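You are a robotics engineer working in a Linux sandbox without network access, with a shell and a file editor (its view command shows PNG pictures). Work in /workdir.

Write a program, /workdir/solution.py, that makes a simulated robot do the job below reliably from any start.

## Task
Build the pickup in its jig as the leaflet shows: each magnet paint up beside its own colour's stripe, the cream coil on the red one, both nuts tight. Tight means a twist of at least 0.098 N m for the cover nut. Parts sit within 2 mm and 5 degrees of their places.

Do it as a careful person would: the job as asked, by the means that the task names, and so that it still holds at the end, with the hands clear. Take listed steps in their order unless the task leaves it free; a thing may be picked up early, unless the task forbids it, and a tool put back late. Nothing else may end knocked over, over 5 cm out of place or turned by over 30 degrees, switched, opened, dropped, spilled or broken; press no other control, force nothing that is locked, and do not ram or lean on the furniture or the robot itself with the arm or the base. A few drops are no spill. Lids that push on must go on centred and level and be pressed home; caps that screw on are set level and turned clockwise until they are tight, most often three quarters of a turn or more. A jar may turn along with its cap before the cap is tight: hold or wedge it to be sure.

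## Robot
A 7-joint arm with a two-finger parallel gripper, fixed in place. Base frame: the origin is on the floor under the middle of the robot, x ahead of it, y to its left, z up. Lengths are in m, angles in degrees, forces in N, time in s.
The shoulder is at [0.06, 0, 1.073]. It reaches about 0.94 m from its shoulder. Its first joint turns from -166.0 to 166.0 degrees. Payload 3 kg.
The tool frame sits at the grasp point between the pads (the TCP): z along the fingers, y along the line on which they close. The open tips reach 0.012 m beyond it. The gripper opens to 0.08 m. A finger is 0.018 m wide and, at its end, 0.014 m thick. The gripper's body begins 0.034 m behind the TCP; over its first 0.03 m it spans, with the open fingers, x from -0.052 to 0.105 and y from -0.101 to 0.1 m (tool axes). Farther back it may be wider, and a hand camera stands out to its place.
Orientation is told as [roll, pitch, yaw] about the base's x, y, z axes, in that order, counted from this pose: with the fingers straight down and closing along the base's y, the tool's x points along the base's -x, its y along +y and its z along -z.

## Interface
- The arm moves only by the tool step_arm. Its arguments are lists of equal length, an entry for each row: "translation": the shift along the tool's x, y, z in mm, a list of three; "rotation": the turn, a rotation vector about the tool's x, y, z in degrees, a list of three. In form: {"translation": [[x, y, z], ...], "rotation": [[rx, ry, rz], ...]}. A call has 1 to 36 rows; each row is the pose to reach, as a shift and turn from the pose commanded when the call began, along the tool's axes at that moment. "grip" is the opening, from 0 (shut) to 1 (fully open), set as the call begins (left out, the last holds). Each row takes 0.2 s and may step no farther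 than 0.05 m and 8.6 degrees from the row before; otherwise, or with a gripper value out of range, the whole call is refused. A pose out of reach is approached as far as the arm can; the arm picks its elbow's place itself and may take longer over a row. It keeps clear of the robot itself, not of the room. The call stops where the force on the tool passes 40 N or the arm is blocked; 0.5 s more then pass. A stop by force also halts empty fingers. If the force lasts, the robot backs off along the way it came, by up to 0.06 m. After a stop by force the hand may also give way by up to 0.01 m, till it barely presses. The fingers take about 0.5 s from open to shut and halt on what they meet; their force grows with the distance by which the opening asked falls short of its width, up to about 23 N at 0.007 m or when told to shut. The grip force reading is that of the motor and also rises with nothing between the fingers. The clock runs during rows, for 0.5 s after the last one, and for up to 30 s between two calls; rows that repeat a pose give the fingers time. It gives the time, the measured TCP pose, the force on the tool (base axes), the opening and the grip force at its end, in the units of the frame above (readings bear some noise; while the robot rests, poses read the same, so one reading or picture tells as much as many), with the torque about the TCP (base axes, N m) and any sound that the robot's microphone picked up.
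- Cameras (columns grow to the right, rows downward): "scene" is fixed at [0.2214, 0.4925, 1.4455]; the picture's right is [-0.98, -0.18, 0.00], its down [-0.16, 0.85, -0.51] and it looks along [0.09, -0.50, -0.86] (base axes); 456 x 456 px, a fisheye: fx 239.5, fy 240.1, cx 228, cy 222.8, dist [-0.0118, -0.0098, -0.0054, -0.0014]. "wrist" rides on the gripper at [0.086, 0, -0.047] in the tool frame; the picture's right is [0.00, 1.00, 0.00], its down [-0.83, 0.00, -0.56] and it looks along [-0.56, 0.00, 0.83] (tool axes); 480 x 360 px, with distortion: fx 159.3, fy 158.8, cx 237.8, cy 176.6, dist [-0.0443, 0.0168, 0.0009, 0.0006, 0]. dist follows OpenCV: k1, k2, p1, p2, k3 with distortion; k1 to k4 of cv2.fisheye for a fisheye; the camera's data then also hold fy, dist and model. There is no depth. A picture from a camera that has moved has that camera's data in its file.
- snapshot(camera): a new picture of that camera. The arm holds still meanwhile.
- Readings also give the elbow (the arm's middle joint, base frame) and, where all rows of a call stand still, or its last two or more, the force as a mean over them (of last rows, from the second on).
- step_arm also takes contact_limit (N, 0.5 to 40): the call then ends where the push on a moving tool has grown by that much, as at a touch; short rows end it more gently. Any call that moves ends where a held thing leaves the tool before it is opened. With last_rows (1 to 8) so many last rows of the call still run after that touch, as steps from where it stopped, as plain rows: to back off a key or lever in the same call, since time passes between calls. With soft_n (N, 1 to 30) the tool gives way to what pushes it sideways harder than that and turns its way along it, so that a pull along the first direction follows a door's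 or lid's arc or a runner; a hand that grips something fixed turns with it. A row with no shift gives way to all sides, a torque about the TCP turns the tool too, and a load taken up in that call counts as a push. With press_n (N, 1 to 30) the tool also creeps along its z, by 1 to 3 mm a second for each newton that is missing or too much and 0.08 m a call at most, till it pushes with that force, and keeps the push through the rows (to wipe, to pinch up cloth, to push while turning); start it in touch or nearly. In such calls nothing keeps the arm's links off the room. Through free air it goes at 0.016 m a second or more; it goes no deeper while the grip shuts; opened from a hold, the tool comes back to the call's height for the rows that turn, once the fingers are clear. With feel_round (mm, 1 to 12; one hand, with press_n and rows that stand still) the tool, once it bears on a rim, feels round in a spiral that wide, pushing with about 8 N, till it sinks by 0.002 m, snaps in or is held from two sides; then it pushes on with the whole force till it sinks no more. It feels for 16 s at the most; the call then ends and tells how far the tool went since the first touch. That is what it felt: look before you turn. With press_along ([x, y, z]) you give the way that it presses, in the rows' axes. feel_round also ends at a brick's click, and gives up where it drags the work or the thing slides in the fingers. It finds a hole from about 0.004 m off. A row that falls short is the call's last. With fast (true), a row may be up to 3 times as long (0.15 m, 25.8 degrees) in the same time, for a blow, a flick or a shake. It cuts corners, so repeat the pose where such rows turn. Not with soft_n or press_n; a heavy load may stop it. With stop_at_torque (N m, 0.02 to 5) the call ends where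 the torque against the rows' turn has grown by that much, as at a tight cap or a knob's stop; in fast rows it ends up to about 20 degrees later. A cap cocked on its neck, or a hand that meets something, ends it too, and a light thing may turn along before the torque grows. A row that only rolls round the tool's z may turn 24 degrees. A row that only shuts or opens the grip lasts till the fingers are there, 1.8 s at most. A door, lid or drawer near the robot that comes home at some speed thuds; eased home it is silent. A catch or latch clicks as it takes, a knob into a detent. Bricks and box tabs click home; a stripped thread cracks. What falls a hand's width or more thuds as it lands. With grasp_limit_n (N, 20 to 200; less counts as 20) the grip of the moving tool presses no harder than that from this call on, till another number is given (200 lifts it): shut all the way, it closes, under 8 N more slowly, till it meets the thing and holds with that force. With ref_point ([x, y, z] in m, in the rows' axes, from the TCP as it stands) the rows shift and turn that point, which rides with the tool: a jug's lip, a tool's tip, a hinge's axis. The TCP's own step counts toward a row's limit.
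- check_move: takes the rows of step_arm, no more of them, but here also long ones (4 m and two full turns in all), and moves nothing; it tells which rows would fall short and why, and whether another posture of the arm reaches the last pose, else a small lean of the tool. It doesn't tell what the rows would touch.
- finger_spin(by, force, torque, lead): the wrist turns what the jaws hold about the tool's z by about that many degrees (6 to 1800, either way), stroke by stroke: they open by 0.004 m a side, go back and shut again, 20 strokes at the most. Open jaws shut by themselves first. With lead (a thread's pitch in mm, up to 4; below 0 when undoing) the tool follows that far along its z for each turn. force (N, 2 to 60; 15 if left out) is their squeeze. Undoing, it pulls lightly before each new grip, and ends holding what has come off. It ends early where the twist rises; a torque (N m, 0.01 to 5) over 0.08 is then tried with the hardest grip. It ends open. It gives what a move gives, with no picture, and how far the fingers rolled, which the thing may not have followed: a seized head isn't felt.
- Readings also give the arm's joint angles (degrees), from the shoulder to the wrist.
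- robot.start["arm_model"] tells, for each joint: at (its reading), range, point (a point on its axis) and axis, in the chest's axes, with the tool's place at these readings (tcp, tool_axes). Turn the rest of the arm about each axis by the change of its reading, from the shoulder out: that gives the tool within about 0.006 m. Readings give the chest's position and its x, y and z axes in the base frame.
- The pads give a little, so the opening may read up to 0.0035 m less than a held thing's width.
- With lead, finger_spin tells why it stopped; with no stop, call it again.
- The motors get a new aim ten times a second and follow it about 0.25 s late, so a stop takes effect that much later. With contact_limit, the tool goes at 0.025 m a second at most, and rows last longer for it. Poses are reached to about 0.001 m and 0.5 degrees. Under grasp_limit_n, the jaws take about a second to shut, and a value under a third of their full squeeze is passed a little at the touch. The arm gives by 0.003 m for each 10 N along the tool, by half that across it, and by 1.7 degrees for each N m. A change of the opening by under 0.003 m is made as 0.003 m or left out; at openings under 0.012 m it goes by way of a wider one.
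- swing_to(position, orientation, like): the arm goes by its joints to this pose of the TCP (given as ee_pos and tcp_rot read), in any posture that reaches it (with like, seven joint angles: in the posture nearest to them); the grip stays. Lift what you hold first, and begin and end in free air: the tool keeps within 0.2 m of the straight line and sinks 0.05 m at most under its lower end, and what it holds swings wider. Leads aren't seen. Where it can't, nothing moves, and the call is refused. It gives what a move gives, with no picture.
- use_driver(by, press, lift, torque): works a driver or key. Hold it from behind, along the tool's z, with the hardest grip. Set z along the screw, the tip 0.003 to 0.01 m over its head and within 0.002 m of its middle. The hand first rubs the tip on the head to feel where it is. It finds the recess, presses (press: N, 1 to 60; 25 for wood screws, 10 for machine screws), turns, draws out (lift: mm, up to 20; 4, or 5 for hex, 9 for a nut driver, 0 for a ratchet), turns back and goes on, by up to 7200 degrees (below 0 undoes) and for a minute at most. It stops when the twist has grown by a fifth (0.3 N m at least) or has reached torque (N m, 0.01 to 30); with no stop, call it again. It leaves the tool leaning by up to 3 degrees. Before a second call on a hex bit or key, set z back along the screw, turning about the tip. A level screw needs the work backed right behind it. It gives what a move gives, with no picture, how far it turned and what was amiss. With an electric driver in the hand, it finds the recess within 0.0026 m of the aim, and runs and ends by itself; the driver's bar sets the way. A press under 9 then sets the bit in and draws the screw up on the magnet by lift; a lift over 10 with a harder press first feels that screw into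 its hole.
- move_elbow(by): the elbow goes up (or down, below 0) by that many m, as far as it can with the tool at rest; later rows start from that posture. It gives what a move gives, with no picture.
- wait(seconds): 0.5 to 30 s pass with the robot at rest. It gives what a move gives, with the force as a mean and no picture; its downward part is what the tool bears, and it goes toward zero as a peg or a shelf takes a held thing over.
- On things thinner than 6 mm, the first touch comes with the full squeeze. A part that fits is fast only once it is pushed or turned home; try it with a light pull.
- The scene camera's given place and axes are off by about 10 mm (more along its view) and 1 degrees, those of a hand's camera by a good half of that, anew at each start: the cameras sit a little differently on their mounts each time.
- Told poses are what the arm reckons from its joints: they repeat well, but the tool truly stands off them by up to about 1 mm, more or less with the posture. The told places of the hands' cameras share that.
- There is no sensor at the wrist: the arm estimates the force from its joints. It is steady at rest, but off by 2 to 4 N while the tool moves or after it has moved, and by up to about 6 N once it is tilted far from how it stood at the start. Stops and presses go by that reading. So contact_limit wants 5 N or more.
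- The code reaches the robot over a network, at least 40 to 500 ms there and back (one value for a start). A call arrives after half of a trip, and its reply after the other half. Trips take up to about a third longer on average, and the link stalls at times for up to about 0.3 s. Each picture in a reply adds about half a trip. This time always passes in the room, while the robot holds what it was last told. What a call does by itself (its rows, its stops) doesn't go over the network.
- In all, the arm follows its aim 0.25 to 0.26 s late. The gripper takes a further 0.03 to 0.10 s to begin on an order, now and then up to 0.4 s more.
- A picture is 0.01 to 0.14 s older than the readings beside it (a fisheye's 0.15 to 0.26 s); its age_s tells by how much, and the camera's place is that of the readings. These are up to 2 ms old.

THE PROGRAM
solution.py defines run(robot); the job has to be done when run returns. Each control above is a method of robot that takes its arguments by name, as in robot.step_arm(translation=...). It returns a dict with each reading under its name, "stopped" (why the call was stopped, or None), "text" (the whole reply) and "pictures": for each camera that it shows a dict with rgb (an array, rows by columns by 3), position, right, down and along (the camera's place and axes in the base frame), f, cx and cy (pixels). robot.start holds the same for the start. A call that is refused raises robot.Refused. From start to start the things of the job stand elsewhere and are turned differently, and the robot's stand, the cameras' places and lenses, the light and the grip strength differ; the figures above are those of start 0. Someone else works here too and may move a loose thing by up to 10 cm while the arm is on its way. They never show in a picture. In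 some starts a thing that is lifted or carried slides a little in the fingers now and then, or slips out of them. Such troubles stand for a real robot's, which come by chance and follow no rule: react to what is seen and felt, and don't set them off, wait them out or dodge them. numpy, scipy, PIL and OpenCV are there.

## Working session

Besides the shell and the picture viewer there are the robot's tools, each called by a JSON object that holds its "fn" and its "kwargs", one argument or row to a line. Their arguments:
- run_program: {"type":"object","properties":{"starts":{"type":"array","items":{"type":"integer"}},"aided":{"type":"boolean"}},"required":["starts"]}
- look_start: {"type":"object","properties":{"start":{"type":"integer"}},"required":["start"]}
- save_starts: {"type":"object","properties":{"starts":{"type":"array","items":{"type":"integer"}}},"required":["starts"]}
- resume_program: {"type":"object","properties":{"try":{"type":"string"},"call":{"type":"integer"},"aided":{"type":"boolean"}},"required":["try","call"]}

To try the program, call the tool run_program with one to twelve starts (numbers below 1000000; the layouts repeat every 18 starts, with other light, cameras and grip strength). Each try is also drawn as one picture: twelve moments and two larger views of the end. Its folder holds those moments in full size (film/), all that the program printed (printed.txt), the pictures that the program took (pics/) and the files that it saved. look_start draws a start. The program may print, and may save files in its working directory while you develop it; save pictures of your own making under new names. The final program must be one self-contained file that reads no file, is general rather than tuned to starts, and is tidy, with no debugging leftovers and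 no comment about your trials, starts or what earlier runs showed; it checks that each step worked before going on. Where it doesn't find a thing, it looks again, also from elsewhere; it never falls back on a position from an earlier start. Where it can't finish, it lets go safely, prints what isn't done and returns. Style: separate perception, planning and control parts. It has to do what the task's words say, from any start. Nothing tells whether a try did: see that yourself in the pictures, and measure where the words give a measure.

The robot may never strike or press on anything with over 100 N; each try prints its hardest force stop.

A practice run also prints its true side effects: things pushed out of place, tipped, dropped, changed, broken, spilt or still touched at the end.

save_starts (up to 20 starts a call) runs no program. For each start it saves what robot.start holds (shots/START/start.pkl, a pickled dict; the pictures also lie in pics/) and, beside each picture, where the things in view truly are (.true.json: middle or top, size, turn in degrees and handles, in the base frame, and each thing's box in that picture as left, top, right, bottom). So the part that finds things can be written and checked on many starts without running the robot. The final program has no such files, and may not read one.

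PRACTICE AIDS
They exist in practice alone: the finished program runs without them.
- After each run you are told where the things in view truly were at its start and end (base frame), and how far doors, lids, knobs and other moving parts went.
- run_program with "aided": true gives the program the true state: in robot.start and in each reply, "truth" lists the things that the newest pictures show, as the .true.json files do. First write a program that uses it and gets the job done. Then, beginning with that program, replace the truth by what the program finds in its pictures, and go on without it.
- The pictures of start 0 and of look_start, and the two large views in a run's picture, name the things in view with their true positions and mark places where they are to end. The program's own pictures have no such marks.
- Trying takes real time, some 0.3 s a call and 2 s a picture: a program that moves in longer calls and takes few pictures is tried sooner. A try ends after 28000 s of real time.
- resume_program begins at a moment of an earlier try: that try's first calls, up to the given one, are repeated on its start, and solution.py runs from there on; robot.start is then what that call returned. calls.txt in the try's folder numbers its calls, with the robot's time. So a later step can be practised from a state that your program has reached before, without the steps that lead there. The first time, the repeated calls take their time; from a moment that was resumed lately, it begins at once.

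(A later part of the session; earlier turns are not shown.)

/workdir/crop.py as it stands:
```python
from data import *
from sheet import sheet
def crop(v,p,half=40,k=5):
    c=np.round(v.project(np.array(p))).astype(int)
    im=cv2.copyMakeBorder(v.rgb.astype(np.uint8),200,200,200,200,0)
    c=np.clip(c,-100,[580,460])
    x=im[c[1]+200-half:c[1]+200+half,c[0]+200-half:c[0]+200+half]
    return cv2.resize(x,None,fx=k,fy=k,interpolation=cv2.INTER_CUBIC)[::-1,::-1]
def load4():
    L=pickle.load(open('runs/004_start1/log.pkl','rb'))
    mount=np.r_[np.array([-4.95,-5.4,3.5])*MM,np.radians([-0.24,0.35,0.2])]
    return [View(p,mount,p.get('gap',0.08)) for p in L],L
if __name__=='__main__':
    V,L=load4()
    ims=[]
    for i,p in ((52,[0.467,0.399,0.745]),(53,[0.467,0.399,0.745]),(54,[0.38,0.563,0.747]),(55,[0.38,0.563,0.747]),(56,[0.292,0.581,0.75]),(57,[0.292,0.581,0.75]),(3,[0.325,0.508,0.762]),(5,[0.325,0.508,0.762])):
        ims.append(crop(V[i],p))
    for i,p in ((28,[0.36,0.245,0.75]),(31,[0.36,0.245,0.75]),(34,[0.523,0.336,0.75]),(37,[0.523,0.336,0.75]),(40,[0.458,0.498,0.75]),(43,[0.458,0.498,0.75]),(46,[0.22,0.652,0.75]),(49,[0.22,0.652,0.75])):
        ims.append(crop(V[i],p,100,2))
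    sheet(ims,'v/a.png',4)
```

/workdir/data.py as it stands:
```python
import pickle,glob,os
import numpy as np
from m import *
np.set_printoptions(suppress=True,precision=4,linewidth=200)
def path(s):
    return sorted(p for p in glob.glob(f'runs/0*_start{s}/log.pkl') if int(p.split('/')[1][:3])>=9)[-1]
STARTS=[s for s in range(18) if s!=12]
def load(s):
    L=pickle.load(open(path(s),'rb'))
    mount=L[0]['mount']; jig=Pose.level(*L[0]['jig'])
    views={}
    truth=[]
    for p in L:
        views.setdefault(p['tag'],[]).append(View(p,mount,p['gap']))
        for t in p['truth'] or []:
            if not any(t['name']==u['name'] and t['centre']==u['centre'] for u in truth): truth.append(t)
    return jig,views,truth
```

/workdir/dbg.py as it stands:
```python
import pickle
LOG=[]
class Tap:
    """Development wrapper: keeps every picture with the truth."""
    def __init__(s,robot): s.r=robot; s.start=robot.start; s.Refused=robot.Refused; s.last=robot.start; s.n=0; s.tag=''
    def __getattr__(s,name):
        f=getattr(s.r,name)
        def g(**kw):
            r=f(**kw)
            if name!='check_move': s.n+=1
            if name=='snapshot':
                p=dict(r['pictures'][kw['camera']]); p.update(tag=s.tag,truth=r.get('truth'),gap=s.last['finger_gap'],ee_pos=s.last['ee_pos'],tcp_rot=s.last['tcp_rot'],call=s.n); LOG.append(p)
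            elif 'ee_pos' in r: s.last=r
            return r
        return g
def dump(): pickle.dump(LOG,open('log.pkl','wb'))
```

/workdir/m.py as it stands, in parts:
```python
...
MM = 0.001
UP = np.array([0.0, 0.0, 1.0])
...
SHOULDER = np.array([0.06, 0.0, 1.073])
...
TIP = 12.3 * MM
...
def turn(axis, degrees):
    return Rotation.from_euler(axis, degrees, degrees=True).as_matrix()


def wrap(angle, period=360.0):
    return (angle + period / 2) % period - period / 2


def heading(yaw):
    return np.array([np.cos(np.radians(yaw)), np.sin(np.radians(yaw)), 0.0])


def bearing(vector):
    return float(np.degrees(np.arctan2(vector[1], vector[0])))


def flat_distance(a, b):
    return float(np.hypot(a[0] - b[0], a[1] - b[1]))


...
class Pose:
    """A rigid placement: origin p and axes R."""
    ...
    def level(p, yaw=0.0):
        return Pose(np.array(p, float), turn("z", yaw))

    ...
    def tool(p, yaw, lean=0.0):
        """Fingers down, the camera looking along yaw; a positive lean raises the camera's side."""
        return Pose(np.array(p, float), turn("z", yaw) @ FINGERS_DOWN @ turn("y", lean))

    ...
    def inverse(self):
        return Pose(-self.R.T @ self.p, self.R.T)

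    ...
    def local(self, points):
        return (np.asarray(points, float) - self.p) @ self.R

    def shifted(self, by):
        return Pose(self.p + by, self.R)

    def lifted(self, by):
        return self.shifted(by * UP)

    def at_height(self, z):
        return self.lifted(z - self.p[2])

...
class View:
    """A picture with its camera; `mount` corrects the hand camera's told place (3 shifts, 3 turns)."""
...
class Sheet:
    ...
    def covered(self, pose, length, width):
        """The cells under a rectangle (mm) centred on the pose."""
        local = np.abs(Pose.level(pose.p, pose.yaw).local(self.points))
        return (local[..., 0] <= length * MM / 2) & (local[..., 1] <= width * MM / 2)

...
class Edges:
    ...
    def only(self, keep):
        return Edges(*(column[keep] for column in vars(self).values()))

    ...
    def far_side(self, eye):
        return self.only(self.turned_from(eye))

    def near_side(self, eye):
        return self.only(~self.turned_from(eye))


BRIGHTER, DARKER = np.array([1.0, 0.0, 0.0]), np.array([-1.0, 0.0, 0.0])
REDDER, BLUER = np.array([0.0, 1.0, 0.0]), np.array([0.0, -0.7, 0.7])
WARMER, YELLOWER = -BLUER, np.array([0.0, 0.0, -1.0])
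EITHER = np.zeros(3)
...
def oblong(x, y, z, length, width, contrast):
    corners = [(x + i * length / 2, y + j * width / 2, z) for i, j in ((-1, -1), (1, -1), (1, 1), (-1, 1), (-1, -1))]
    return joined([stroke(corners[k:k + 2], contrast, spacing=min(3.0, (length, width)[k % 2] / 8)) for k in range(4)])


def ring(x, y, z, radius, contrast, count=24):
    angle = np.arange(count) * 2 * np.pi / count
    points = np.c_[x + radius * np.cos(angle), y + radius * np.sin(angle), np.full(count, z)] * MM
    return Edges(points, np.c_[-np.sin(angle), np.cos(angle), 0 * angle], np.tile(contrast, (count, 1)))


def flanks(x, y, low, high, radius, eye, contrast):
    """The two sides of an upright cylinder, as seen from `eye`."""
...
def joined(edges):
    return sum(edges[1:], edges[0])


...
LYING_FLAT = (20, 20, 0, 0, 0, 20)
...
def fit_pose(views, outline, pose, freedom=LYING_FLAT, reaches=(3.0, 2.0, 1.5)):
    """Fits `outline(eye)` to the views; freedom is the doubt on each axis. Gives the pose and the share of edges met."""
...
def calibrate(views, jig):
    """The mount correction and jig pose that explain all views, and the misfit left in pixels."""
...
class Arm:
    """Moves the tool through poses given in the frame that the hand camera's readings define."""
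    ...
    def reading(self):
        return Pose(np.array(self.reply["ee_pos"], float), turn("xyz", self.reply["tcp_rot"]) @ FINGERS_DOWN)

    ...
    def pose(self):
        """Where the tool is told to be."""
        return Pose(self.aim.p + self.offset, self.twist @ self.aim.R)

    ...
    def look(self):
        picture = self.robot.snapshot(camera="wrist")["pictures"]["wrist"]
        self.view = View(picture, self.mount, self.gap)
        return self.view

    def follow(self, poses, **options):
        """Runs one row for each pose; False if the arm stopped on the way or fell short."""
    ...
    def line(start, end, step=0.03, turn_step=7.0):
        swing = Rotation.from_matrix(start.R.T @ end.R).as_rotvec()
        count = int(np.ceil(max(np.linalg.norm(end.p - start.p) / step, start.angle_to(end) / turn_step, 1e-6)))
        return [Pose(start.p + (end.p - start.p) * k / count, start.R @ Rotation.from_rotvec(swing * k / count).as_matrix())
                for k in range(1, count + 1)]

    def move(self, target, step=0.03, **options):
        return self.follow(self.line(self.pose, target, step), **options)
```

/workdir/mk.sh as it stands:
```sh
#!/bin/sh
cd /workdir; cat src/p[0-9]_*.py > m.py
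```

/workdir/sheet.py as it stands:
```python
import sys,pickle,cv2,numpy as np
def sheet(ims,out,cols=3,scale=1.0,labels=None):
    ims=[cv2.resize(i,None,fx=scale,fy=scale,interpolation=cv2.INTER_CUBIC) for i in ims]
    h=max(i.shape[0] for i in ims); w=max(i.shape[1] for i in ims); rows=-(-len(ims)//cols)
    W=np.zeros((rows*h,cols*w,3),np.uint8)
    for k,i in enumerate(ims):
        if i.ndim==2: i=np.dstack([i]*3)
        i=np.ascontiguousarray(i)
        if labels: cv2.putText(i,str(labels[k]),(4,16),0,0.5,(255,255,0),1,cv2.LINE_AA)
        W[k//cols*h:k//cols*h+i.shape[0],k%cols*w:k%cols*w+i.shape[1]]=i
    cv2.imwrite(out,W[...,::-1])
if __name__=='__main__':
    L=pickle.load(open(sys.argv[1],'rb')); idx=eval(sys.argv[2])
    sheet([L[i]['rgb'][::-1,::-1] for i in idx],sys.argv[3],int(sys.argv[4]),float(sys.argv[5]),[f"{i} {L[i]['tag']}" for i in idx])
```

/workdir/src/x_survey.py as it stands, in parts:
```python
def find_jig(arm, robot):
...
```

```bash
cd /workdir && cp src/p5_parts.py old_p5.py && python - <<'E'
import re
s=open('src/p3_edges.py').read()
s=s.replace('''def ring(x, y, z, radius, contrast, count=24):
    angle = np.arange(count) * 2 * np.pi / count
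''','''def ring(x, y, z, radius, contrast, count=24, arc=(0, 360)):
    angle = np.radians(np.linspace(*arc, count, endpoint=False) + (arc[1] - arc[0]) / count / 2)
''')
open('src/p3_edges.py','w').write(s)
E
cat > src/p5_parts.py <<'E'
# ======================================================================================
# Perception: what the parts look like (mm, from the middle of each part's underside)
# ======================================================================================

STUD_XS = (-61.0, 61.0)
ROW_Y = 12.8
HOLE_XS = (-36, -18, 0, 18, 36)


def baseplate_outline(eye):
    rim = oblong(0, 0, 14.2, 100.6, 52.6, EITHER).far_side(eye)
    foot = oblong(0, 0, 0, 100.6, 52.6, EITHER).near_side(eye)
    edges = [rim.only((np.abs(rim.points[:, 0]) > 17 * MM) & (np.abs(rim.points[:, 1]) > 9 * MM)),
             foot.only(np.abs(foot.points[:, 1]) > 9 * MM)]
    for x in STUD_XS:
        edges += [flanks(x, 0, 10, 23.1, 4.4, eye, YELLOWER), ring(x, 0, 23.1, 4.4, YELLOWER).far_side(eye)]
    return joined(edges)


def magnet_outline(paint):
    return lambda eye: oblong(0, 0, 6.1, 94.0, 19.4, paint)


def coil_corners(shade):
    """The top flange's corners; the end towards +x is the rounder one."""
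    return joined([ring(x * (47.65 - radius), y * (11.2 - radius), 14.2, radius, shade, 6,
                        bearing((x, y)) + np.array([-25, 25]))
                   for x, radius in ((-1, 5.0), (1, 9.6)) for y in (-1, 1)])


def coil_outline(shade):
    def outline(eye):
        top = oblong(0, 0, 14.2, 95.3, 22.4, shade)
        top = top.only((np.abs(top.points[:, 0]) < 37 * MM) | (np.abs(top.points[:, 1]) < 3 * MM))
        holes = [ring(x, 0, 14.2, 4.95, DARKER) for x in HOLE_XS]
        return joined([top if shade is BRIGHTER else top.far_side(eye)] + holes)
    return outline


def cover_outline(eye):
    sides = oblong(0, 0, 16.6, 105.1, 57.6, DARKER).far_side(eye) + oblong(0, 0, 0, 105.1, 57.6, DARKER).near_side(eye)
    holes = [ring(x, y, 16.6, 5.57, DARKER, 16) for x in HOLE_XS for y in (-ROW_Y, ROW_Y)]
    holes += [ring(x, 0, 16.6, 2.6, EITHER, 12) for x in STUD_XS]
    return joined([sides.only(np.abs(sides.points[:, 1]) > 17 * MM)] + holes)


def nut_outline(eye):
    return ring(0, 0, 11, 7.5, BRIGHTER + YELLOWER, 32) + ring(0, 0, 11, 2.2, DARKER, 12)


def pole_outline(eye):
    return ring(0, 0, 20, 4.6, WARMER, 32)


def lying_pole_outline(eye):
    return oblong(0, 0, 6, 20, 9.4, WARMER)


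def rest_outline(eye):
    return oblong(0, 0, 5, 120, 96, WARMER).far_side(eye) + oblong(0, 0, 0, 120, 96, WARMER).near_side(eye)


def holder_outline(eye):
    return joined([ring(k * 33, y, 16, 5.3, DARKER, 12) for k in range(-2, 3) for y in (-18, 18)])


def bar(material, length, width):
    """Pattern of a bar: terms (weight, material, x, y, length, width)."""
    return [(1, material, 0, 0, length - 4, width - 4)] + [
        term for side in (-1, 1) for term in ((-0.3, material, 0, side * (width / 2 + 5), length, 4),
                                              (-0.2, material, side * (length / 2 + 5), 0, 4, width))]


@dataclass(frozen=True, eq=False)
class Kind:
    name: str
    size: tuple
    outline: object
    pattern: list = ()
    blocks: list = ()    # (x, y, length, width, top), where the plain box of `size` is too coarse


BASEPLATE = Kind("baseplate", (136, 52.6, 36), baseplate_outline,
                 bar("pale", 101, 53) + [(0.4, "brass", x, 0, 10, 10) for x in STUD_XS],
                 [(0, 0, 101, 53, 14.5), (-59.5, 0, 17, 16, 36), (59.5, 0, 17, 16, 36)])
RED_MAGNET = Kind("red magnet", (96, 22, 6), magnet_outline(REDDER), bar("red", 96, 22))
BLUE_MAGNET = Kind("blue magnet", (96, 22, 6), magnet_outline(BLUER), bar("blue", 96, 22))
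CREAM_COIL = Kind("cream coil", (96, 22.4, 14), coil_outline(BRIGHTER),
                  bar("pale", 96, 23) + [(-0.1, "pale", x, 0, 5, 5) for x in HOLE_XS])
BLACK_COIL = Kind("black coil", (96, 22.4, 14), coil_outline(DARKER), bar("dark", 96, 23))
COVER = Kind("cover", (142, 57.6, 16.6), cover_outline, bar("dark", 105, 58)[:1] + [
    (weight, "dark", side * x, side * y, length, width) for side in (-1, 1)
    for weight, x, y, length, width in ((-0.3, 0, 35, 105, 4), (0.1, 62, 0, 12, 12))],
             [(0, 0, 106, 58, 16.6), (0, 0, 142, 26, 16.6)])
REST = Kind("magnet rest", (120, 96, 14), rest_outline, bar("wood or paint", 120, 96) + [(-0.5, "hole", 0, 0, 110, 90)],
            [(0, 0, 120, 96, 5), (-29, 0, 8, 96, 14), (29, 0, 8, 96, 14)])
HOLDER = Kind("pole holder", (170, 76, 16), holder_outline, bar("wood", 170, 76))
JIG = Kind("jig", (186, 100, 12), None, blocks=[(0, 0, 186, 100, 12), (0, 0, 150, 66, 17)])
NUT = Kind("nut", (15, 15, 11), nut_outline)
POLE = Kind("pole piece", (9.4, 9.4, 20), pole_outline)
LYING_POLE = Kind("lying pole piece", (20, 9.4, 9.4), lying_pole_outline)


@dataclass(eq=False)
class Thing:
    kind: Kind
    pose: Pose

    def covers(self, sheet, margin=0.0):
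        length, width, height = self.kind.size
        return [(sheet.covered(self.pose @ Pose.level([x * MM, y * MM, 0]), along + 2 * margin, across + 2 * margin), top)
                for x, y, along, across, top in self.kind.blocks or [(0, 0, length, width, height)]]

    def footprint(self, sheet, margin=0.0):
        return np.any([cells for cells, _ in self.covers(sheet, margin)], 0)


E
cat > src/x_phys.py <<'E'
KIND={'baseplate':BASEPLATE,'red magnet':RED_MAGNET,'blue magnet':BLUE_MAGNET,'cream coil':CREAM_COIL,'black coil':BLACK_COIL,'pickup cover':COVER,'magnet rest':REST,'pole holder':HOLDER,'cover nut':NUT,'pole piece':POLE}
def truth_pose(t): return Pose.level([*t['centre'][:2],round(t['foot_top_z'][0],3)],t['yaw'])
def brief(r): return f"stop={r['stopped']} F={r['ft_force']} gap={r['finger_gap']} gf={r['grip_force']} snd={[l for l in r['text'].split(chr(10)) if 'sound' in l.lower() or 'heard' in l.lower()]}"
def wrist_turn(tool): return wrap(tool.yaw - bearing(tool.p - SHOULDER) - 45) + 45
def travel(arm,target,z):
    a=arm.pose.at_height(max(z,arm.pose.p[2])); b=target.at_height(max(z,target.p[2]))
    spin=wrist_turn(b)-wrist_turn(a)+wrap(bearing(b.p-SHOULDER)-bearing(a.p-SHOULDER))
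    mid=Pose((a.p+b.p)/2,turn('z',spin/2)@a.R)
    ok=arm.follow(arm.line(arm.pose,a)+arm.line(a,mid)+arm.line(mid,b)+arm.line(b,target)+[target])
    if not ok: print('travel',brief(arm.reply))
def setgap(arm,mm): arm.follow([arm.pose]*3,grip=mm/80)
def settle(arm,target,n=3):
    for k in range(n):
        arm.follow(arm.line(arm.pose,target)+[target]); v=arm.look()
        e=v.tool.p-target.p; r=Rotation.from_matrix(v.tool.R@target.R.T).as_rotvec(degrees=True)
        print('  settle',(e*1000).round(2),r.round(2))
        arm.offset=arm.offset+0.5*e
        if np.hypot(*e[:2])<0.3*MM: break
        arm.follow([target.lifted(0.004)])
    return v
def show(robot,names):
    for t in LOG[-1]['truth'] or []:
        if t['name'] in names and flat_distance(t['centre'],JIGP.p)<0.09: print('    truth',t['name'],(JIGP.local(t['centre'])*1000).round(1),round(wrap(t['yaw']-JIGP.yaw)),t['tilt'],t['foot_top_z'])
def pick(arm,kind,pose,x,tip,opening,yaw=None):
    if yaw is None:
        yaw=min((pose.yaw,pose.yaw+180),key=lambda y:abs(wrist_turn(Pose.tool(pose.p,y))-20))
    g=lambda p:Pose.tool(p.at([x*MM,0,tip*MM+TIP]),yaw+(wrap(p.yaw-pose.yaw) if kind not in (POLE,NUT) else 0))
    up=(kind.size[2]-tip+14)*MM
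    travel(arm,g(pose).lifted(up+0.02).shifted(0.05*heading(yaw)),0.82); setgap(arm,80); v1=arm.look()
    arm.follow(arm.line(arm.pose,g(pose).lifted(up))+[g(pose).lifted(up)]); v2=arm.look()
    fr=LYING_FLAT if kind not in (POLE,NUT) else (10,10,0,0,0,0)
    p,met=fit_pose([v1,v2],kind.outline,pose,fr)
    print(kind.name,'fit',((p.p-pose.p)*1000).round(1),round(wrap(p.yaw-pose.yaw),1),round(met,2))
    setgap(arm,opening)
    arm.move(g(p),step=0.005,contact_limit=8); 
    if arm.reply['stopped']: print(' down',brief(arm.reply))
    setgap(arm,0); print(' grip',brief(arm.reply))
    v=arm.look(); held=v.tool.inverse()@p
    arm.move(arm.pose.lifted(0.04),step=0.01); print(' lift',brief(arm.reply))
    return held
def place(arm,kind,held,goal,above,opening,stop=0.0):
    t=goal@held.inverse()
    travel(arm,t.lifted(above*MM),t.p[2]+0.045)
    v=arm.look()
    if kind not in (POLE,NUT):
        p,met=fit_pose([v],kind.outline,v.tool@held,(3,0.3,3,0.5,3,0.5)); h2=v.tool.inverse()@p; d=held.inverse()@h2
        print(' in hand',(d.p*1000).round(2),Rotation.from_matrix(d.R).as_rotvec(degrees=True).round(2),round(met,2))
    settle(arm,t.lifted(above*MM))
    arm.move(t.lifted(stop*MM),step=0.002,contact_limit=7); print(' set',brief(arm.reply)); v=arm.look(); print('  short by',((v.tool.p-t.p)*1000).round(1))
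    if opening is None: return
    setgap(arm,opening); print(' open',brief(arm.reply))
    arm.move(arm.pose.lifted(0.035),step=0.01); setgap(arm,80); arm.look(); show(None,[k for k,v in KIND.items() if v is kind])
def run(robot):
    global JIGP
    np.set_printoptions(suppress=True, precision=4, linewidth=200)
    robot = Tap(robot); arm = Arm(robot)
    try:
        robot.tag = 'find'
        jig = find_jig(arm, robot)
        ahead = jig.yaw + 90
        views = []
        robot.tag = 'cal'
        for forward, height, spin, lean in ((0, 0.14, 0, 0), (0.05, 0.085, 0, 22), (0.03, 0.06, 0, 0), (-0.005, 0.085, 0, -22), (0.05, 0.065, -90, 0), (0.02, 0.1, -45, 0), (0.02, 0.1, 45, 0), (0.05, 0.065, 90, 0)):
            t = Pose.tool(jig.p + forward * heading(ahead + spin) + height * UP, ahead + spin, lean)
            arm.follow(arm.line(arm.pose, t) + [t]); views.append(arm.look())
        arm.mount, jig, misfit = calibrate(views, jig); JIGP=jig
        print('jig',jig.p,jig.yaw,misfit)
        T=[]
        for p in LOG:
            for t in p['truth'] or []:
                if not any(t['name']==u['name'] and t['centre']==u['centre'] for u in T): T.append(t)
        get=lambda n:[truth_pose(t) for t in T if t['name']==n and t['tilt']<5]
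        at=lambda x,y,z,yaw=0:jig@Pose.level(np.array([x,y,z])*MM,yaw)
        def flip(goal,held): return min((goal,goal@Pose.level([0,0,0],180)),key=lambda g:abs(wrist_turn(g@held.inverse())-45))
        poles=get('pole piece'); print(len(poles),'poles')
        robot.tag='job'
        for i,p in enumerate(poles):
            if p.p[2]>0.75:
                h=pick(arm,POLE,p,0,13,24,ahead); poles[i]=Pose(at(40,-180,-12).p,p.R); place(arm,POLE,h,poles[i],10,24,-0.5)
        h=pick(arm,BASEPLATE,get('baseplate')[0],26,7,68); place(arm,BASEPLATE,h,flip(at(0,0,0),h),9,64,-0.5)
        v=arm.look(); tray,met=fit_pose([v],baseplate_outline,at(0,0,0)); print('tray',jig.local(tray.p)*1000,tray.yaw-jig.yaw,met)
        at=lambda x,y,z,yaw=0:tray@Pose.level(np.array([x,y,z])*MM,yaw)
        h=pick(arm,BLUE_MAGNET,get('blue magnet')[0],0,1.5,32); place(arm,BLUE_MAGNET,h,flip(at(0,ROW_Y,2),h),18,28,-0.5)
        h=pick(arm,RED_MAGNET,get('red magnet')[0],0,2.5,32); place(arm,RED_MAGNET,h,flip(at(0,-ROW_Y,2),h),18,28,4.3)
        h=pick(arm,BLACK_COIL,get('black coil')[0],0,7,34); place(arm,BLACK_COIL,h,flip(at(0,ROW_Y,8),h),12,28,-0.5)
        h=pick(arm,CREAM_COIL,get('cream coil')[0],0,10.5,34); place(arm,CREAM_COIL,h,flip(at(0,-ROW_Y,8),h),18,28,4.3)
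        poles=sorted(poles,key=lambda p:flat_distance(p.p,SHOULDER))
        for k,p in enumerate(poles[:3]):
            h=pick(arm,POLE,p,0,13,24,ahead)
            goal=at(HOLE_XS[k],ROW_Y,8); t=Pose.tool(goal.p,tray.yaw+180*(abs(wrist_turn(Pose.tool(goal.p,tray.yaw))-45)>90))
            place(arm,POLE,h,Pose(goal.p,t.R@h.R),23,15,8)
        h=pick(arm,COVER,get('pickup cover')[0],0,7,72); place(arm,COVER,h,flip(at(0,0,9.4),h),18,68,-2)
    finally: dump()
E
cat > bld.sh <<'E'
#!/bin/sh
cd /workdir; sh mk.sh; cat m.py dbg.py "$@" > solution.py
E
sed -n '1,/^def run/p' src/x_survey.py | head -n -1 > src/x_find.py; sh bld.sh src/x_find.py src/x_phys.py; python -c "import solution"
```

```text
(no output)
```

{"fn": "run_program", "kwargs": {
  "starts": [0],
  "aided": true
}}

```text
start 0: the program ran to its end; ended at 425 s after 256 calls; force stops 0; side effects: none; picture: runs/016_start0/film.png
truly, at the start (base frame, m): baseplate middle [0.312, 0.402, 0.758], turned 144.0 degrees; red magnet middle [0.283, 0.62, 0.757], turned -43.0 degrees; cream coil middle [0.411, 0.239, 0.747], turned 138.0 degrees; blue magnet middle [0.32, 0.66, 0.757], turned -43.0 degrees; black coil middle [0.494, 0.247, 0.747], turned 145.0 degrees; pole piece middle [0.211, 0.412, 0.75], turned -146.0 degrees; pole piece middle [0.178, 0.473, 0.75], turned 177.0 degrees; pole piece middle [0.153, 0.457, 0.75], turned -82.0 degrees; pole piece middle [0.1, 0.58, 0.75], turned 120.0 degrees; pole piece middle [0.119, 0.517, 0.75], turned 156.0 degrees; pole piece middle [0.343, 0.776, 0.75], turned 97.0 degrees; pole piece middle [0.091, 0.618, 0.75], turned 150.0 degrees; pickup cover middle [0.572, 0.374, 0.748], turned -9.0 degrees; pole holder middle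 [0.218, 0.557, 0.748], turned -45.0 degrees
truly, at the end (base frame, m): baseplate middle [0.423, 0.473, 0.77], turned 135.0 degrees; cream coil middle [0.414, 0.464, 0.767], turned 135.0 degrees; black coil middle [0.432, 0.482, 0.767], turned -45.0 degrees; pole piece middle [0.432, 0.483, 0.77], turned -55.0 degrees; pole piece middle [0.153, 0.457, 0.75], turned -82.0 degrees; pole piece middle [0.1, 0.58, 0.75], turned 120.0 degrees; pole piece middle [0.343, 0.776, 0.75], turned 97.0 degrees; pole piece middle [0.407, 0.508, 0.77], turned 7.0 degrees; pole piece middle [0.091, 0.618, 0.75], turned 150.0 degrees; pole piece middle [0.419, 0.495, 0.77], turned 179.0 degrees; pickup cover middle [0.423, 0.473, 0.769], turned 135.0 degrees; magnet rest middle [0.302, 0.64, 0.747], turned -43.0 degrees; pole holder middle [0.218, 0.557, 0.748], turned -45.0 degrees; pickup leaflet middle [0.614, 0.664, 0.873], turned -48.0 degrees; burnt valve middle [0.658, 0.209, 0.786], turned -45.0 degrees; valve holder middle [0.658, 0.209, 0.75], turned -41.0 degrees
] 180 0 [0.76, 0.774]
pole piece fit [-0.9  0.4  0. ] 0.0 0.86
 grip stop=None F=[-1.0, 0.2, 1.1] gap=0.0084 gf=23.5 snd=[]
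 lift stop=None F=[-1.2, 0.5, 1.8] gap=0.0084 gf=22.7 snd=[]
  settle [-0.04 -0.63  0.15] [-0.08  0.2   0.23]
  settle [-0.02  0.37 -0.08] [-0.09  0.18  0.23]
  settle [ 0.18  0.17 -0.28] [-0.09  0.18  0.23]
 set stop=stopped in row 7: the force on the tool changed by as much as was asked; the commanded pose now lies on the row's line, as far along as the tool got F=[-1.3, -0.5, 1.8] gap=0.0084 gf=23.0 snd=[]
  short by [ 0.2 -0.6 13.2]
 open stop=None F=[-0.7, 0.2, 1.8] gap=0.0154 gf=0.1 snd=[]
    truth pole piece [-36.5  12.4  17.5] 52 0 [0.76, 0.78]
pole piece fit [0.7 0.6 0. ] 0.0 0.94
 grip stop=None F=[-1.0, -0.9, 1.4] gap=0.0084 gf=23.0 snd=[]
 lift stop=None F=[-1.6, -0.5, 1.1] gap=0.0084 gf=22.8 snd=[]
  settle [0.06 0.6  0.16] [ 0.28 -0.01  0.21]
  settle [-0.04  0.6   0.46] [ 0.28 -0.01  0.21]
  settle [-0.14  0.1   0.26] [ 0.28 -0.01  0.21]
 set stop=stopped in row 8: the force on the tool changed by as much as was asked; the commanded pose now lies on the row's line, as far along as the tool got F=[0.2, -0.6, 2.8] gap=0.0084 gf=22.9 snd=[]
  short by [ 0.3 -0.1 11.6]
 open stop=None F=[0.8, 0.0, 1.5] gap=0.0154 gf=0.1 snd=[]
    truth pole piece [-36.5  12.4  17.5] 52 0 [0.76, 0.78]
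    truth pole piece [-18.8  11.6  17.5] -136 0 [0.76, 0.78]
pole piece fit [1.2 0.8 0. ] 0.0 0.91
 grip stop=None F=[-0.5, 1.3, 3.0] gap=0.0086 gf=23.3 snd=[]
 lift stop=None F=[-1.4, 0.4, 0.4] gap=0.0086 gf=23.2 snd=[]
  settle [-0.37 -0.65 -0.39] [ 0.19  0.08 -0.21]
  settle [ 0.55 -0.43 -0.68] [ 0.19  0.08 -0.23]
  settle [ 0.13 -0.34  0.13] [ 0.19  0.1  -0.23]
 set stop=None F=[-1.7, 0.0, 1.8] gap=0.0086 gf=23.1 snd=[]
  short by [ 0.3 -0.1  7.5]
 open stop=None F=[-1.8, -0.1, 1.5] gap=0.0146 gf=0.1 snd=[]
    truth pole piece [-1.1 12.2 17.5] -10 0 [0.76, 0.78]
    truth pole piece [-36.5  12.4  17.5] 52 0 [0.76, 0.78]
    truth pole piece [-18.8  11.6  17.5] -136 0 [0.76, 0.78]
cover fit [1.5 0.8 0. ] 0.2 0.79
 grip stop=None F=[-0.3, 1.1, 1.4] gap=0.0576 gf=22.6 snd=[]
 lift stop=None F=[-0.8, 0.7, 0.3] gap=0.0576 gf=23.0 snd=[]
 in hand [0.24 0.07 0.34] [ 0.41 -0.18  0.02] 0.79
  settle [-0.23  0.07  0.2 ] [ 0.    0.14 -0.14]
 set stop=None F=[-1.7, -1.6, 5.6] gap=0.0576 gf=22.6 snd=[]
  short by [-0.1  0.1 -0.8]
 open stop=None F=[-0.5, -0.6, 1.9] gap=0.0684 gf=0.1 snd=[]
    truth pickup cover [-0.5 -1.2 16.5] 180 0 [0.761, 0.777]
```

```bash
cd /workdir && cut -c1-200 runs/016_start0/printed.txt | sed 's/the force on the tool changed.*tool got/TOUCH/; s/ snd=\[\]//' | head -80
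```

```text
guess [0.4391 0.4724 0.752 ] 0.668676495552063 0.875 [0.4294 0.4794 0.752 ] -45.27529589370283
jig [0.4242 0.4735 0.7525] -44.74358018250112 0.21775120726303338
10 poles
pole piece fit [1.  1.3 0. ] 0.0 0.55
 grip stop=None F=[-0.9, 0.7, 1.8] gap=0.0084 gf=23.0
 lift stop=None F=[-0.7, 0.9, 1.3] gap=0.0084 gf=23.1
  settle [-0.03 -0.25 -0.27] [-0.02  0.    0.01]
 set stop=None F=[-1.6, 0.4, 2.6] gap=0.0084 gf=22.8
  short by [ 0.2  0.4 -0.6]
 open stop=None F=[-1.6, 0.4, 2.8] gap=0.0242 gf=0.1
baseplate fit [1.7 1.4 0. ] -0.2 0.72
 grip stop=None F=[0.6, -0.1, 1.1] gap=0.0528 gf=22.5
 lift stop=None F=[0.6, 1.1, -0.4] gap=0.0528 gf=23.1
 in hand [-0.46  0.4   1.35] [1.3  0.46 0.11] 0.64
  settle [-0.39  0.48 -0.05] [0.2  0.09 0.33]
  settle [-0.49  0.48 -0.25] [0.19 0.09 0.33]
  settle [-0.49  0.28 -0.15] [0.19 0.09 0.33]
 set stop=None F=[-0.6, -0.5, 0.2] gap=0.0528 gf=22.8
  short by [-0.4 -0.2  0.2]
 open stop=None F=[0.2, 0.0, 1.8] gap=0.0638 gf=0.1
    truth baseplate [-0.5 -1.2 17.5] 180 0 [0.752, 0.788]
tray [-0.1269 -0.0869  0.    ] 0.22564113320265733 0.6714285714285714
blue magnet fit [0.5 1.4 0. ] -0.2 0.87
 grip stop=None F=[-0.8, -0.9, 1.4] gap=0.0216 gf=23.2
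 lift stop=None F=[0.0, 1.5, 0.9] gap=0.0216 gf=23.4
 in hand [ 4.24 -0.01  3.61] [ 0.02 -1.91 -0.05] 0.75
  settle [-0.29 -0.19 -0.07] [-0.03  0.29 -0.  ]
  settle [ 0.49 -0.5   0.14] [-0.03  0.3   0.01]
  settle [ 0.1   0.61 -0.26] [-0.02  0.29 -0.  ]
 set stop=None F=[-1.3, 1.1, 1.9] gap=0.0216 gf=23.0
  short by [0.  0.1 0.1]
 open stop=None F=[-1.1, 1.0, 1.5] gap=0.0276 gf=0.0
    truth blue magnet [ 0.3 10.8  4.5] 0 0 [0.754, 0.76]
red magnet fit [0.5 2.  0. ] -0.1 0.88
 grip stop=None F=[0.0, 0.2, 0.5] gap=0.0216 gf=23.0
 lift stop=None F=[0.7, -0.1, -1.5] gap=0.0216 gf=22.5
 in hand [ 1.12 -0.24  0.99] [-0.01 -0.45  0.07] 0.88
  settle [-0.35 -0.57  0.32] [ 0.27 -0.02  0.03]
  settle [-0.25 -0.08  0.32] [ 0.28 -0.02  0.03]
 set stop=None F=[-0.7, 0.4, -1.2] gap=0.0216 gf=23.0
  short by [0.2 0.2 4.3]
 open stop=None F=[-0.5, 0.1, -0.5] gap=0.0276 gf=0.0
    truth red magnet [  0.2 -14.7   4.5] 1 0 [0.754, 0.76]
black coil fit [1.6 1.1 0. ] -0.3 0.79
 grip stop=None F=[-0.2, 1.6, 1.6] gap=0.0221 gf=22.6
 lift stop=None F=[-0.2, -0.9, 0.2] gap=0.0221 gf=23.3
 in hand [-0.52 -0.42  0.08] [0.03 0.2  0.  ] 0.94
  settle [-0.01 -0.12  0.12] [ 0.25 -0.09 -0.11]
 set stop=stopped in row 7: TOUCH F=[-0.9, -1.6, 1.0] gap=0.0221 gf=22.7 sn
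  short by [ 0.1 -0.2  0.1]
 open stop=None F=[-0.9, -1.6, 1.0] gap=0.0281 gf=0.1
    truth black coil [ 0.3 10.8 14.5] 0 0 [0.76, 0.774]
cream coil fit [1.2 1.7 0. ] 0.1 0.95
 grip stop=None F=[-0.6, 0.2, 1.6] gap=0.0216 gf=23.3
 lift stop=None F=[-0.7, 1.0, -0.2] gap=0.0216 gf=22.6
 in hand [-0.5  -0.42  0.34] [ 0.09  0.18 -0.14] 0.9
  settle [-0.25  0.17 -0.12] [-0.22  0.24  0.49]
 set stop=None F=[-0.5, 0.3, 0.3] gap=0.0216 gf=22.9
  short by [-0.1 -0.4  4.6]
 open stop=None F=[-0.3, 0.4, 0.9] gap=0.0276 gf=0.0
    truth cream coil [  0.2 -14.7  14.5] 180 0 [0.76, 0.774]
pole piece fit [-0.9  0.4  0. ] 0.0 0.86
 grip stop=None F=[-1.0, 0.2, 1.1] gap=0.0084 gf=23.5
 lift stop=None F=[-1.2, 0.5, 1.8] gap=0.0084 gf=22.7
  settle [-0.04 -0.63  0.15] [-0.08  0.2   0.23]
  settle [-0.02  0.37 -0.08] [-0.09  0.18  0.23]
  settle [ 0.18  0.17 -0.28] [-0.09  0.18  0.23]
 set stop=stopped in row 7: TOUCH F=[-1.3, -0.5, 1.8] gap=0.0084 gf=23.0 sn
  short by [ 0.2 -0.6 13.2]
 open stop=None F=[-0.7, 0.2, 1.8] gap=0.0154 gf=0.1
    truth pole piece [-36.5  12.4  17.5] 52 0 [0.76, 0.78]
pole piece fit [0.7 0.6 0. ] 0.0 0.94
 grip stop=None F=[-1.0, -0.9, 1.4] gap=0.0084 gf=23.0
 lift stop=None F=[-1.6, -0.5, 1.1] gap=0.0084 gf=22.8
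  settle [0.06 0.6  0.16] [ 0.28 -0.01  0.21]
  settle [-0.04  0.6   0.46] [ 0.28 -0.01  0.21]
  settle [-0.14  0.1   0.26] [ 0.28 -0.01  0.21]
 set stop=stopped in row 8: TOUCH F=[0.2, -0.6, 2.8] gap=0.0084 gf=22.9 snd
  short by [ 0.3 -0.1 11.6]
 open stop=None F=[0.8, 0.0, 1.5] gap=0.0154 gf=0.1
```

View /workdir/runs/016_start0/film.png

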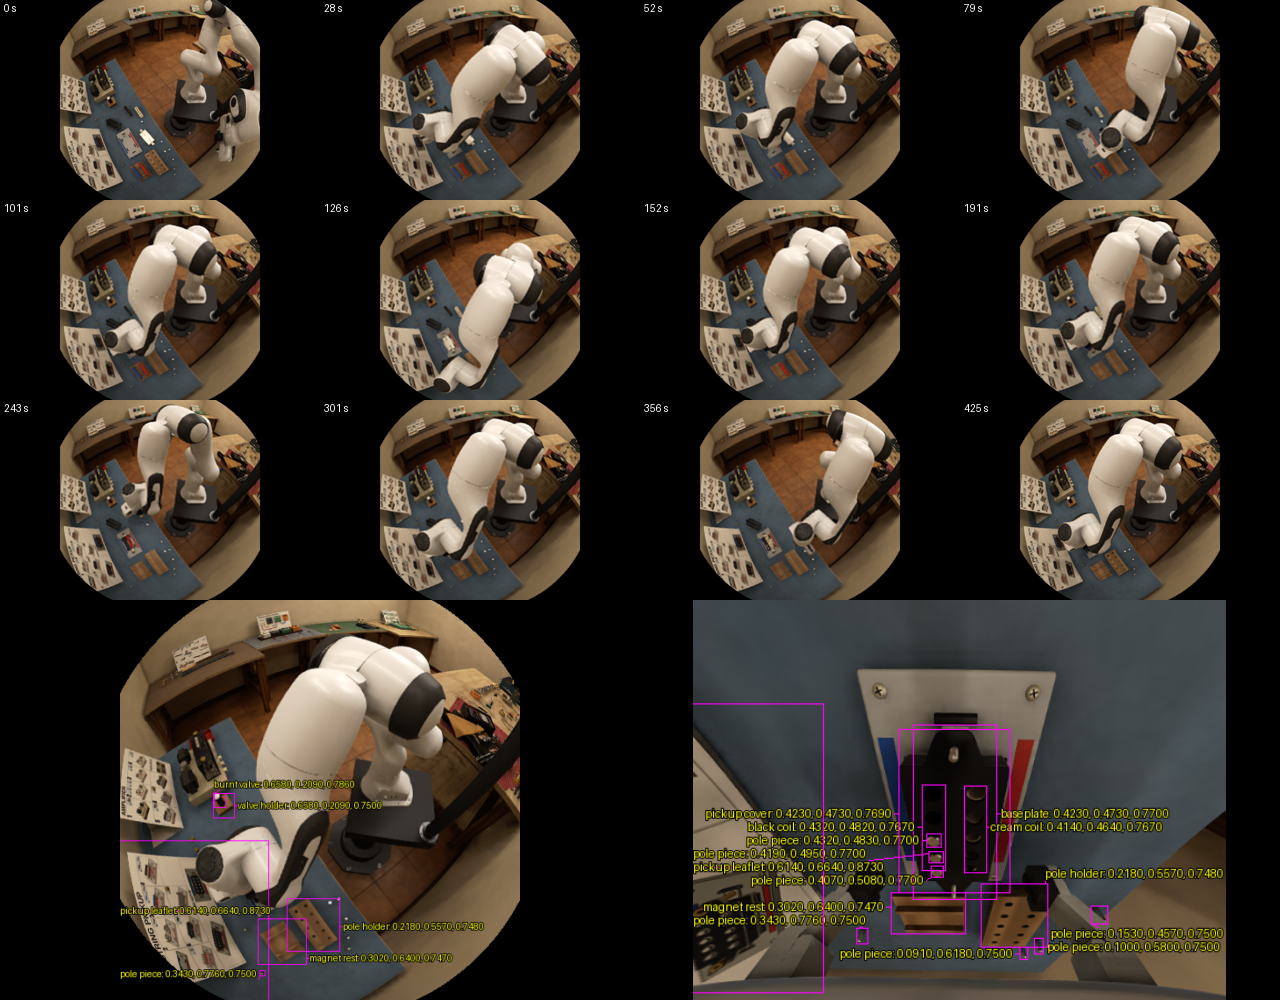

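```bash
cd /workdir && python - <<'E'
from crop import *
L=pickle.load(open('runs/016_start0/log.pkl','rb'))
print(len(L)); 
for i,p in enumerate(L):
    if p['tag']=='job': print(i,p['call'],round(p['gap']*1000),round(View(p).tool.p[2]*1000),end=' | ')
E
cat > src/x_nut.py <<'E'
def run(robot):
    global JIGP
    np.set_printoptions(suppress=True, precision=4, linewidth=200)
    robot = Tap(robot); arm = Arm(robot)
    arm.mount=MOUNT; JIGP=jig=Pose.level([0.4242,0.4735,0.7525],-44.5)
    try:
        v=arm.look(); cover,met=fit_pose([v],cover_outline,jig.lifted(0.009),(3,3,1,0,0,3)); print('cover',jig.local(cover.p)*1000,cover.yaw,met)
        for c,x in (([0.703,0.417,0.74],61),([0.742,0.382,0.74],-61)):
            h=pick(arm,NUT,Pose.level(c),0,4,28,45)
            goal=cover@Pose.level([x*MM,0,16.6*MM]); t=Pose.tool(goal.p,jig.yaw+90)
            place(arm,NUT,h,Pose(goal.p,t.R@h.R),16,None,0)
            for k in range(4):
                r=robot.finger_spin(by=720,force=15,torque=0.13,lead=0.7); arm.reply=r; arm.aim=arm.reading()
                print(r['text'].split('joint angles')[0][:900].replace('\n',' | ')); print([l for l in r['text'].split('\n')][-3:])
                v=arm.look(); print('tool z',v.tool.p[2]); show(None,['cover nut'])
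                if 'twist' in r['text'] or r['stopped']: break
            arm.move(arm.pose.lifted(0.04)); setgap(arm,80); arm.look(); show(None,['cover nut'])
    finally: dump()
E
python - <<'E'
import pickle,numpy as np
from m import *
L=pickle.load(open('/workdir/runs/016_start0/log.pkl','rb'))
mount,jig,mis=calibrate([View(p) for p in L if p['tag']=='cal'],Pose.level([0.4242,0.4735,0.752],-45))
open('/workdir/src/x_mount.py','w').write('MOUNT=np.array(%r)\n'%mount.round(6).tolist()); print(mount,jig.p)
E
sh bld.sh src/x_find.py src/x_phys.py src/x_mount.py src/x_nut.py
```

```text
91
9 22 80 819 | 10 24 80 799 | 11 28 8 777 | 12 31 8 775 | 13 33 8 776 | 14 35 8 765 | 15 39 80 800 | 16 42 80 822 | 17 44 80 802 | 18 48 53 760 | 19 51 53 781 | 20 53 53 781 | 21 56 53 781 | 22 59 53 781 | 23 62 53 772 | 24 66 80 806 | 25 67 80 807 | 26 70 80 807 | 27 72 80 786 | 28 76 22 768 | 29 79 22 787 | 30 81 22 787 | 31 84 22 787 | 32 87 22 787 | 33 90 22 769 | 34 94 80 803 | 35 97 80 807 | 36 99 80 787 | 37 103 22 769 | 38 106 22 788 | 39 108 22 788 | 40 111 22 788 | 41 113 22 774 | 42 117 80 809 | 43 120 80 800 | 44 122 80 780 | 45 126 22 759 | 46 129 22 792 | 47 131 22 792 | 48 133 22 780 | 49 137 80 815 | 50 140 80 800 | 51 142 80 781 | 52 146 22 764 | 53 149 22 802 | 54 151 22 802 | 55 153 22 789 | 56 157 80 824 | 57 160 80 807 | 58 162 80 788 | 59 166 8 766 | 60 169 8 809 | 61 171 8 810 | 62 174 8 809 | 63 177 8 809 | 64 179 8 800 | 65 183 80 835 | 66 186 80 807 | 67 188 80 786 | 68 192 8 766 | 69 195 8 809 | 70 197 8 809 | 71 200 8 810 | 72 203 8 809 | 73 205 8 798 | 74 209 80 833 | 75 212 80 806 | 76 214 80 786 | 77 218 9 765 | 78 221 9 808 | 79 223 9 808 | 80 226 9 808 | 81 229 9 809 | 82 232 9 793 | 83 236 80 829 | 84 239 80 803 | 85 241 80 783 | 86 245 58 759 | 87 248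 58 799 | 88 250 58 799 | 89 252 58 780 | 90 256 80 814 | [ 0.00195581 -0.00354893 -0.00286597  0.0068907  -0.00224562 -0.01206401] [0.42418743 0.47353032 0.75254993]
```

{"fn": "resume_program", "kwargs": {
  "try": "016_start0",
  "call": 256,
  "aided": true
}}

```text
start 0: the program ran to its end; ended at 649 s after 53 calls; force stops 0; side effects: none; picture: runs/017_start0/film.png
truly, at the start (base frame, m): baseplate middle [0.312, 0.402, 0.758], turned 144.0 degrees; red magnet middle [0.283, 0.62, 0.757], turned -43.0 degrees; cream coil middle [0.411, 0.239, 0.747], turned 138.0 degrees; blue magnet middle [0.32, 0.66, 0.757], turned -43.0 degrees; black coil middle [0.494, 0.247, 0.747], turned 145.0 degrees; pole piece middle [0.211, 0.412, 0.75], turned -146.0 degrees; pole piece middle [0.178, 0.473, 0.75], turned 177.0 degrees; pole piece middle [0.153, 0.457, 0.75], turned -82.0 degrees; pole piece middle [0.1, 0.58, 0.75], turned 120.0 degrees; pole piece middle [0.119, 0.517, 0.75], turned 156.0 degrees; pole piece middle [0.343, 0.776, 0.75], turned 97.0 degrees; pole piece middle [0.091, 0.618, 0.75], turned 150.0 degrees; pickup cover middle [0.572, 0.374, 0.748], turned -9.0 degrees; pole holder middle [0.218, 0.557, 0.748], turned -45.0 degrees
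truly, at the end (base frame, m): baseplate middle [0.423, 0.472, 0.77], turned 135.0 degrees; cream coil middle [0.414, 0.463, 0.767], turned 135.0 degrees; black coil middle [0.432, 0.481, 0.767], turned -45.0 degrees; pole piece middle [0.432, 0.481, 0.77], turned -56.0 degrees; pole piece middle [0.343, 0.776, 0.75], turned 97.0 degrees; pole piece middle [0.407, 0.506, 0.77], turned 15.0 degrees; pole piece middle [0.419, 0.494, 0.77], turned 179.0 degrees; pole piece middle [0.426, 0.632, 0.75], turned -116.0 degrees; pickup cover middle [0.423, 0.472, 0.769], turned 135.0 degrees; cover nut middle [0.619, 0.417, 0.745], turned -136.0 degrees; cover nut middle [0.38, 0.515, 0.783], turned 165.0 degrees; magnet rest middle [0.302, 0.64, 0.747], turned -43.0 degrees; pole holder middle [0.218, 0.557, 0.748], turned -45.0 degrees; pickup leaflet middle [0.625, 0.668, 0.873], turned -45.0 degrees; burnt valve middle [0.658, 0.209, 0.786], turned -45.0 degrees; valve holder middle [0.658, 0.209, 0.75], turned -41.0 degrees

  settle [ 0.24 -0.02 -0.37] [ 0.3  -0.03  0.12]
 set stop=stopped in row 7: the force on the tool changed by as much as was asked; the commanded pose now lies on the row's line, as far along as the tool got F=[-0.5, 0.7, 1.8] gap=0.0 gf=15.8 snd=[]
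  short by [0.  0.4 7.3]
time_s: 454.8 | ee_pos: [0.4659, 0.431, 0.8007] | tcp_rot: [0.1, -0.1, 45.5] | ft_force: [-0.3, 1.0, 1.1] | mean force: [-0.18, 1.01, 1.03] | wrist_torque: [-0.14, -0.11, 0.14] | finger_gap: 0.0 | grip_force: 15.9 | 
['fingers rolled: 0.0', 'strokes: 0', 'stopped: the jaws are shut, and hold nothing']
tool z 0.8011425172074048
travel stop=None F=[-1.2, 0.9, 1.4] gap=0.0797 gf=0.0 snd=[]
nut fit [1.3 1.4 0. ] 0.0 0.69
 grip stop=None F=[-0.6, 0.0, 1.7] gap=0.0151 gf=22.6 snd=[]
 lift stop=None F=[-1.3, -0.3, 1.2] gap=0.0151 gf=23.0 snd=[]
  settle [-0.37 -0.48 -1.58] [-0.02 -0.13  0.35]
  settle [ 0.16 -0.4  -0.47] [-0.02 -0.14  0.32]
  settle [ 0.02  0.22 -0.59] [-0.02 -0.12  0.34]
 set stop=stopped in row 8: the force on the tool changed by as much as was asked; the commanded pose now lies on the row's line, as far along as the tool got F=[-0.4, -0.4, 1.9] gap=0.0151 gf=23.2 snd=[]
  short by [0.9 0.  3.6]
time_s: 541.6 | ee_pos: [0.3804, 0.5164, 0.7959] | tcp_rot: [-0.6, -0.1, 45.6] | ft_force: [0.4, -0.8, 1.9] | mean force: [0.49, -0.9, 1.87] | wrist_torque: [-0.11, -0.03, 0.15] | finger_gap: 0.0252 | grip_force: 0.0 | 
['chest axes: [[1.0, 0.0, 0.0], [0.0, 1.0, 0.0], [0.0, 0.0, 1.0]]', 'fingers rolled: 720.0', 'strokes: 6']
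tool z 0.7959643518399732
    truth cover nut [-60.6  -1.4  33.5] -144 0 [0.78, 0.791]
time_s: 590.0 | ee_pos: [0.3803, 0.5161, 0.7938] | tcp_rot: [-1.1, -0.6, 44.7] | ft_force: [-0.9, -1.1, 0.5] | mean force: [-0.86, -1.19, 0.36] | wrist_torque: [-0.13, -0.03, 0.29] | finger_gap: 0.0252 | grip_force: 0.1 | 
['chest axes: [[1.0, 0.0, 0.0], [0.0, 1.0, 0.0], [0.0, 0.0, 1.0]]', 'fingers rolled: 720.0', 'strokes: 6']
tool z 0.7941605950407359
    truth cover nut [-60.6  -1.4  31.5] -148 0 [0.779, 0.79]
time_s: 644.4 | ee_pos: [0.3799, 0.5157, 0.7934] | tcp_rot: [-1.1, -0.5, 42.9] | ft_force: [-0.2, -0.4, 1.9] | mean force: [-0.3, -0.43, 1.9] | wrist_torque: [0.11, 0.1, 0.08] | finger_gap: 0.0252 | grip_force: 0.0 | 
['fingers rolled: 683.0', 'strokes: 7', 'stopped: the twist at the wrist rose to the torque asked for']
tool z 0.7935078428496011
    truth cover nut [-60.6  -1.4  30.5] -150 0 [0.777, 0.788]
    truth cover nut [-60.6  -1.4  30.5] -150 0 [0.777, 0.788]
```

```bash
cd /workdir && cut -c1-200 runs/017_start0/printed.txt | head -8; python - <<'E'
from crop import *
L=pickle.load(open('runs/017_start0/log.pkl','rb'))
L0=pickle.load(open('runs/016_start0/log.pkl','rb'))
sheet([p['rgb'][::-1,::-1] for p in [L[1],L[2],L[-5],L[-1]]+[L0[i] for i in (19,24,29,42,60,64,83,87)]],'v/a.png',3)
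E
```

```text
cover [-0.6133 -0.0329  8.4957] -44.60107130959088 0.6259259259259259
travel stop=None F=[-0.8, 0.7, 0.3] gap=0.0799 gf=0.1 snd=[]
nut fit [2. 1. 0.] 0.0 0.81
 grip stop=None F=[0.3, 0.4, 1.3] gap=0.0149 gf=23.7 snd=[]
 lift stop=None F=[-1.5, -0.9, 2.0] gap=0.0149 gf=22.7 snd=[]
travel stop=stopped in row 7: the held thing left the tool; the commanded pose is now the measured one F=[0.3, -0.2, 1.4] gap=0.0 gf=16.1 snd=[]
  settle [ 0.24 -0.02 -0.37] [ 0.3  -0.03  0.12]
 set stop=stopped in row 7: the force on the tool changed by as much as was asked; the commanded pose now lies on the row's line, as far along as the tool got F=[-0.5, 0.7, 1.8] gap=0.0 gf=15.8 snd=[]
```

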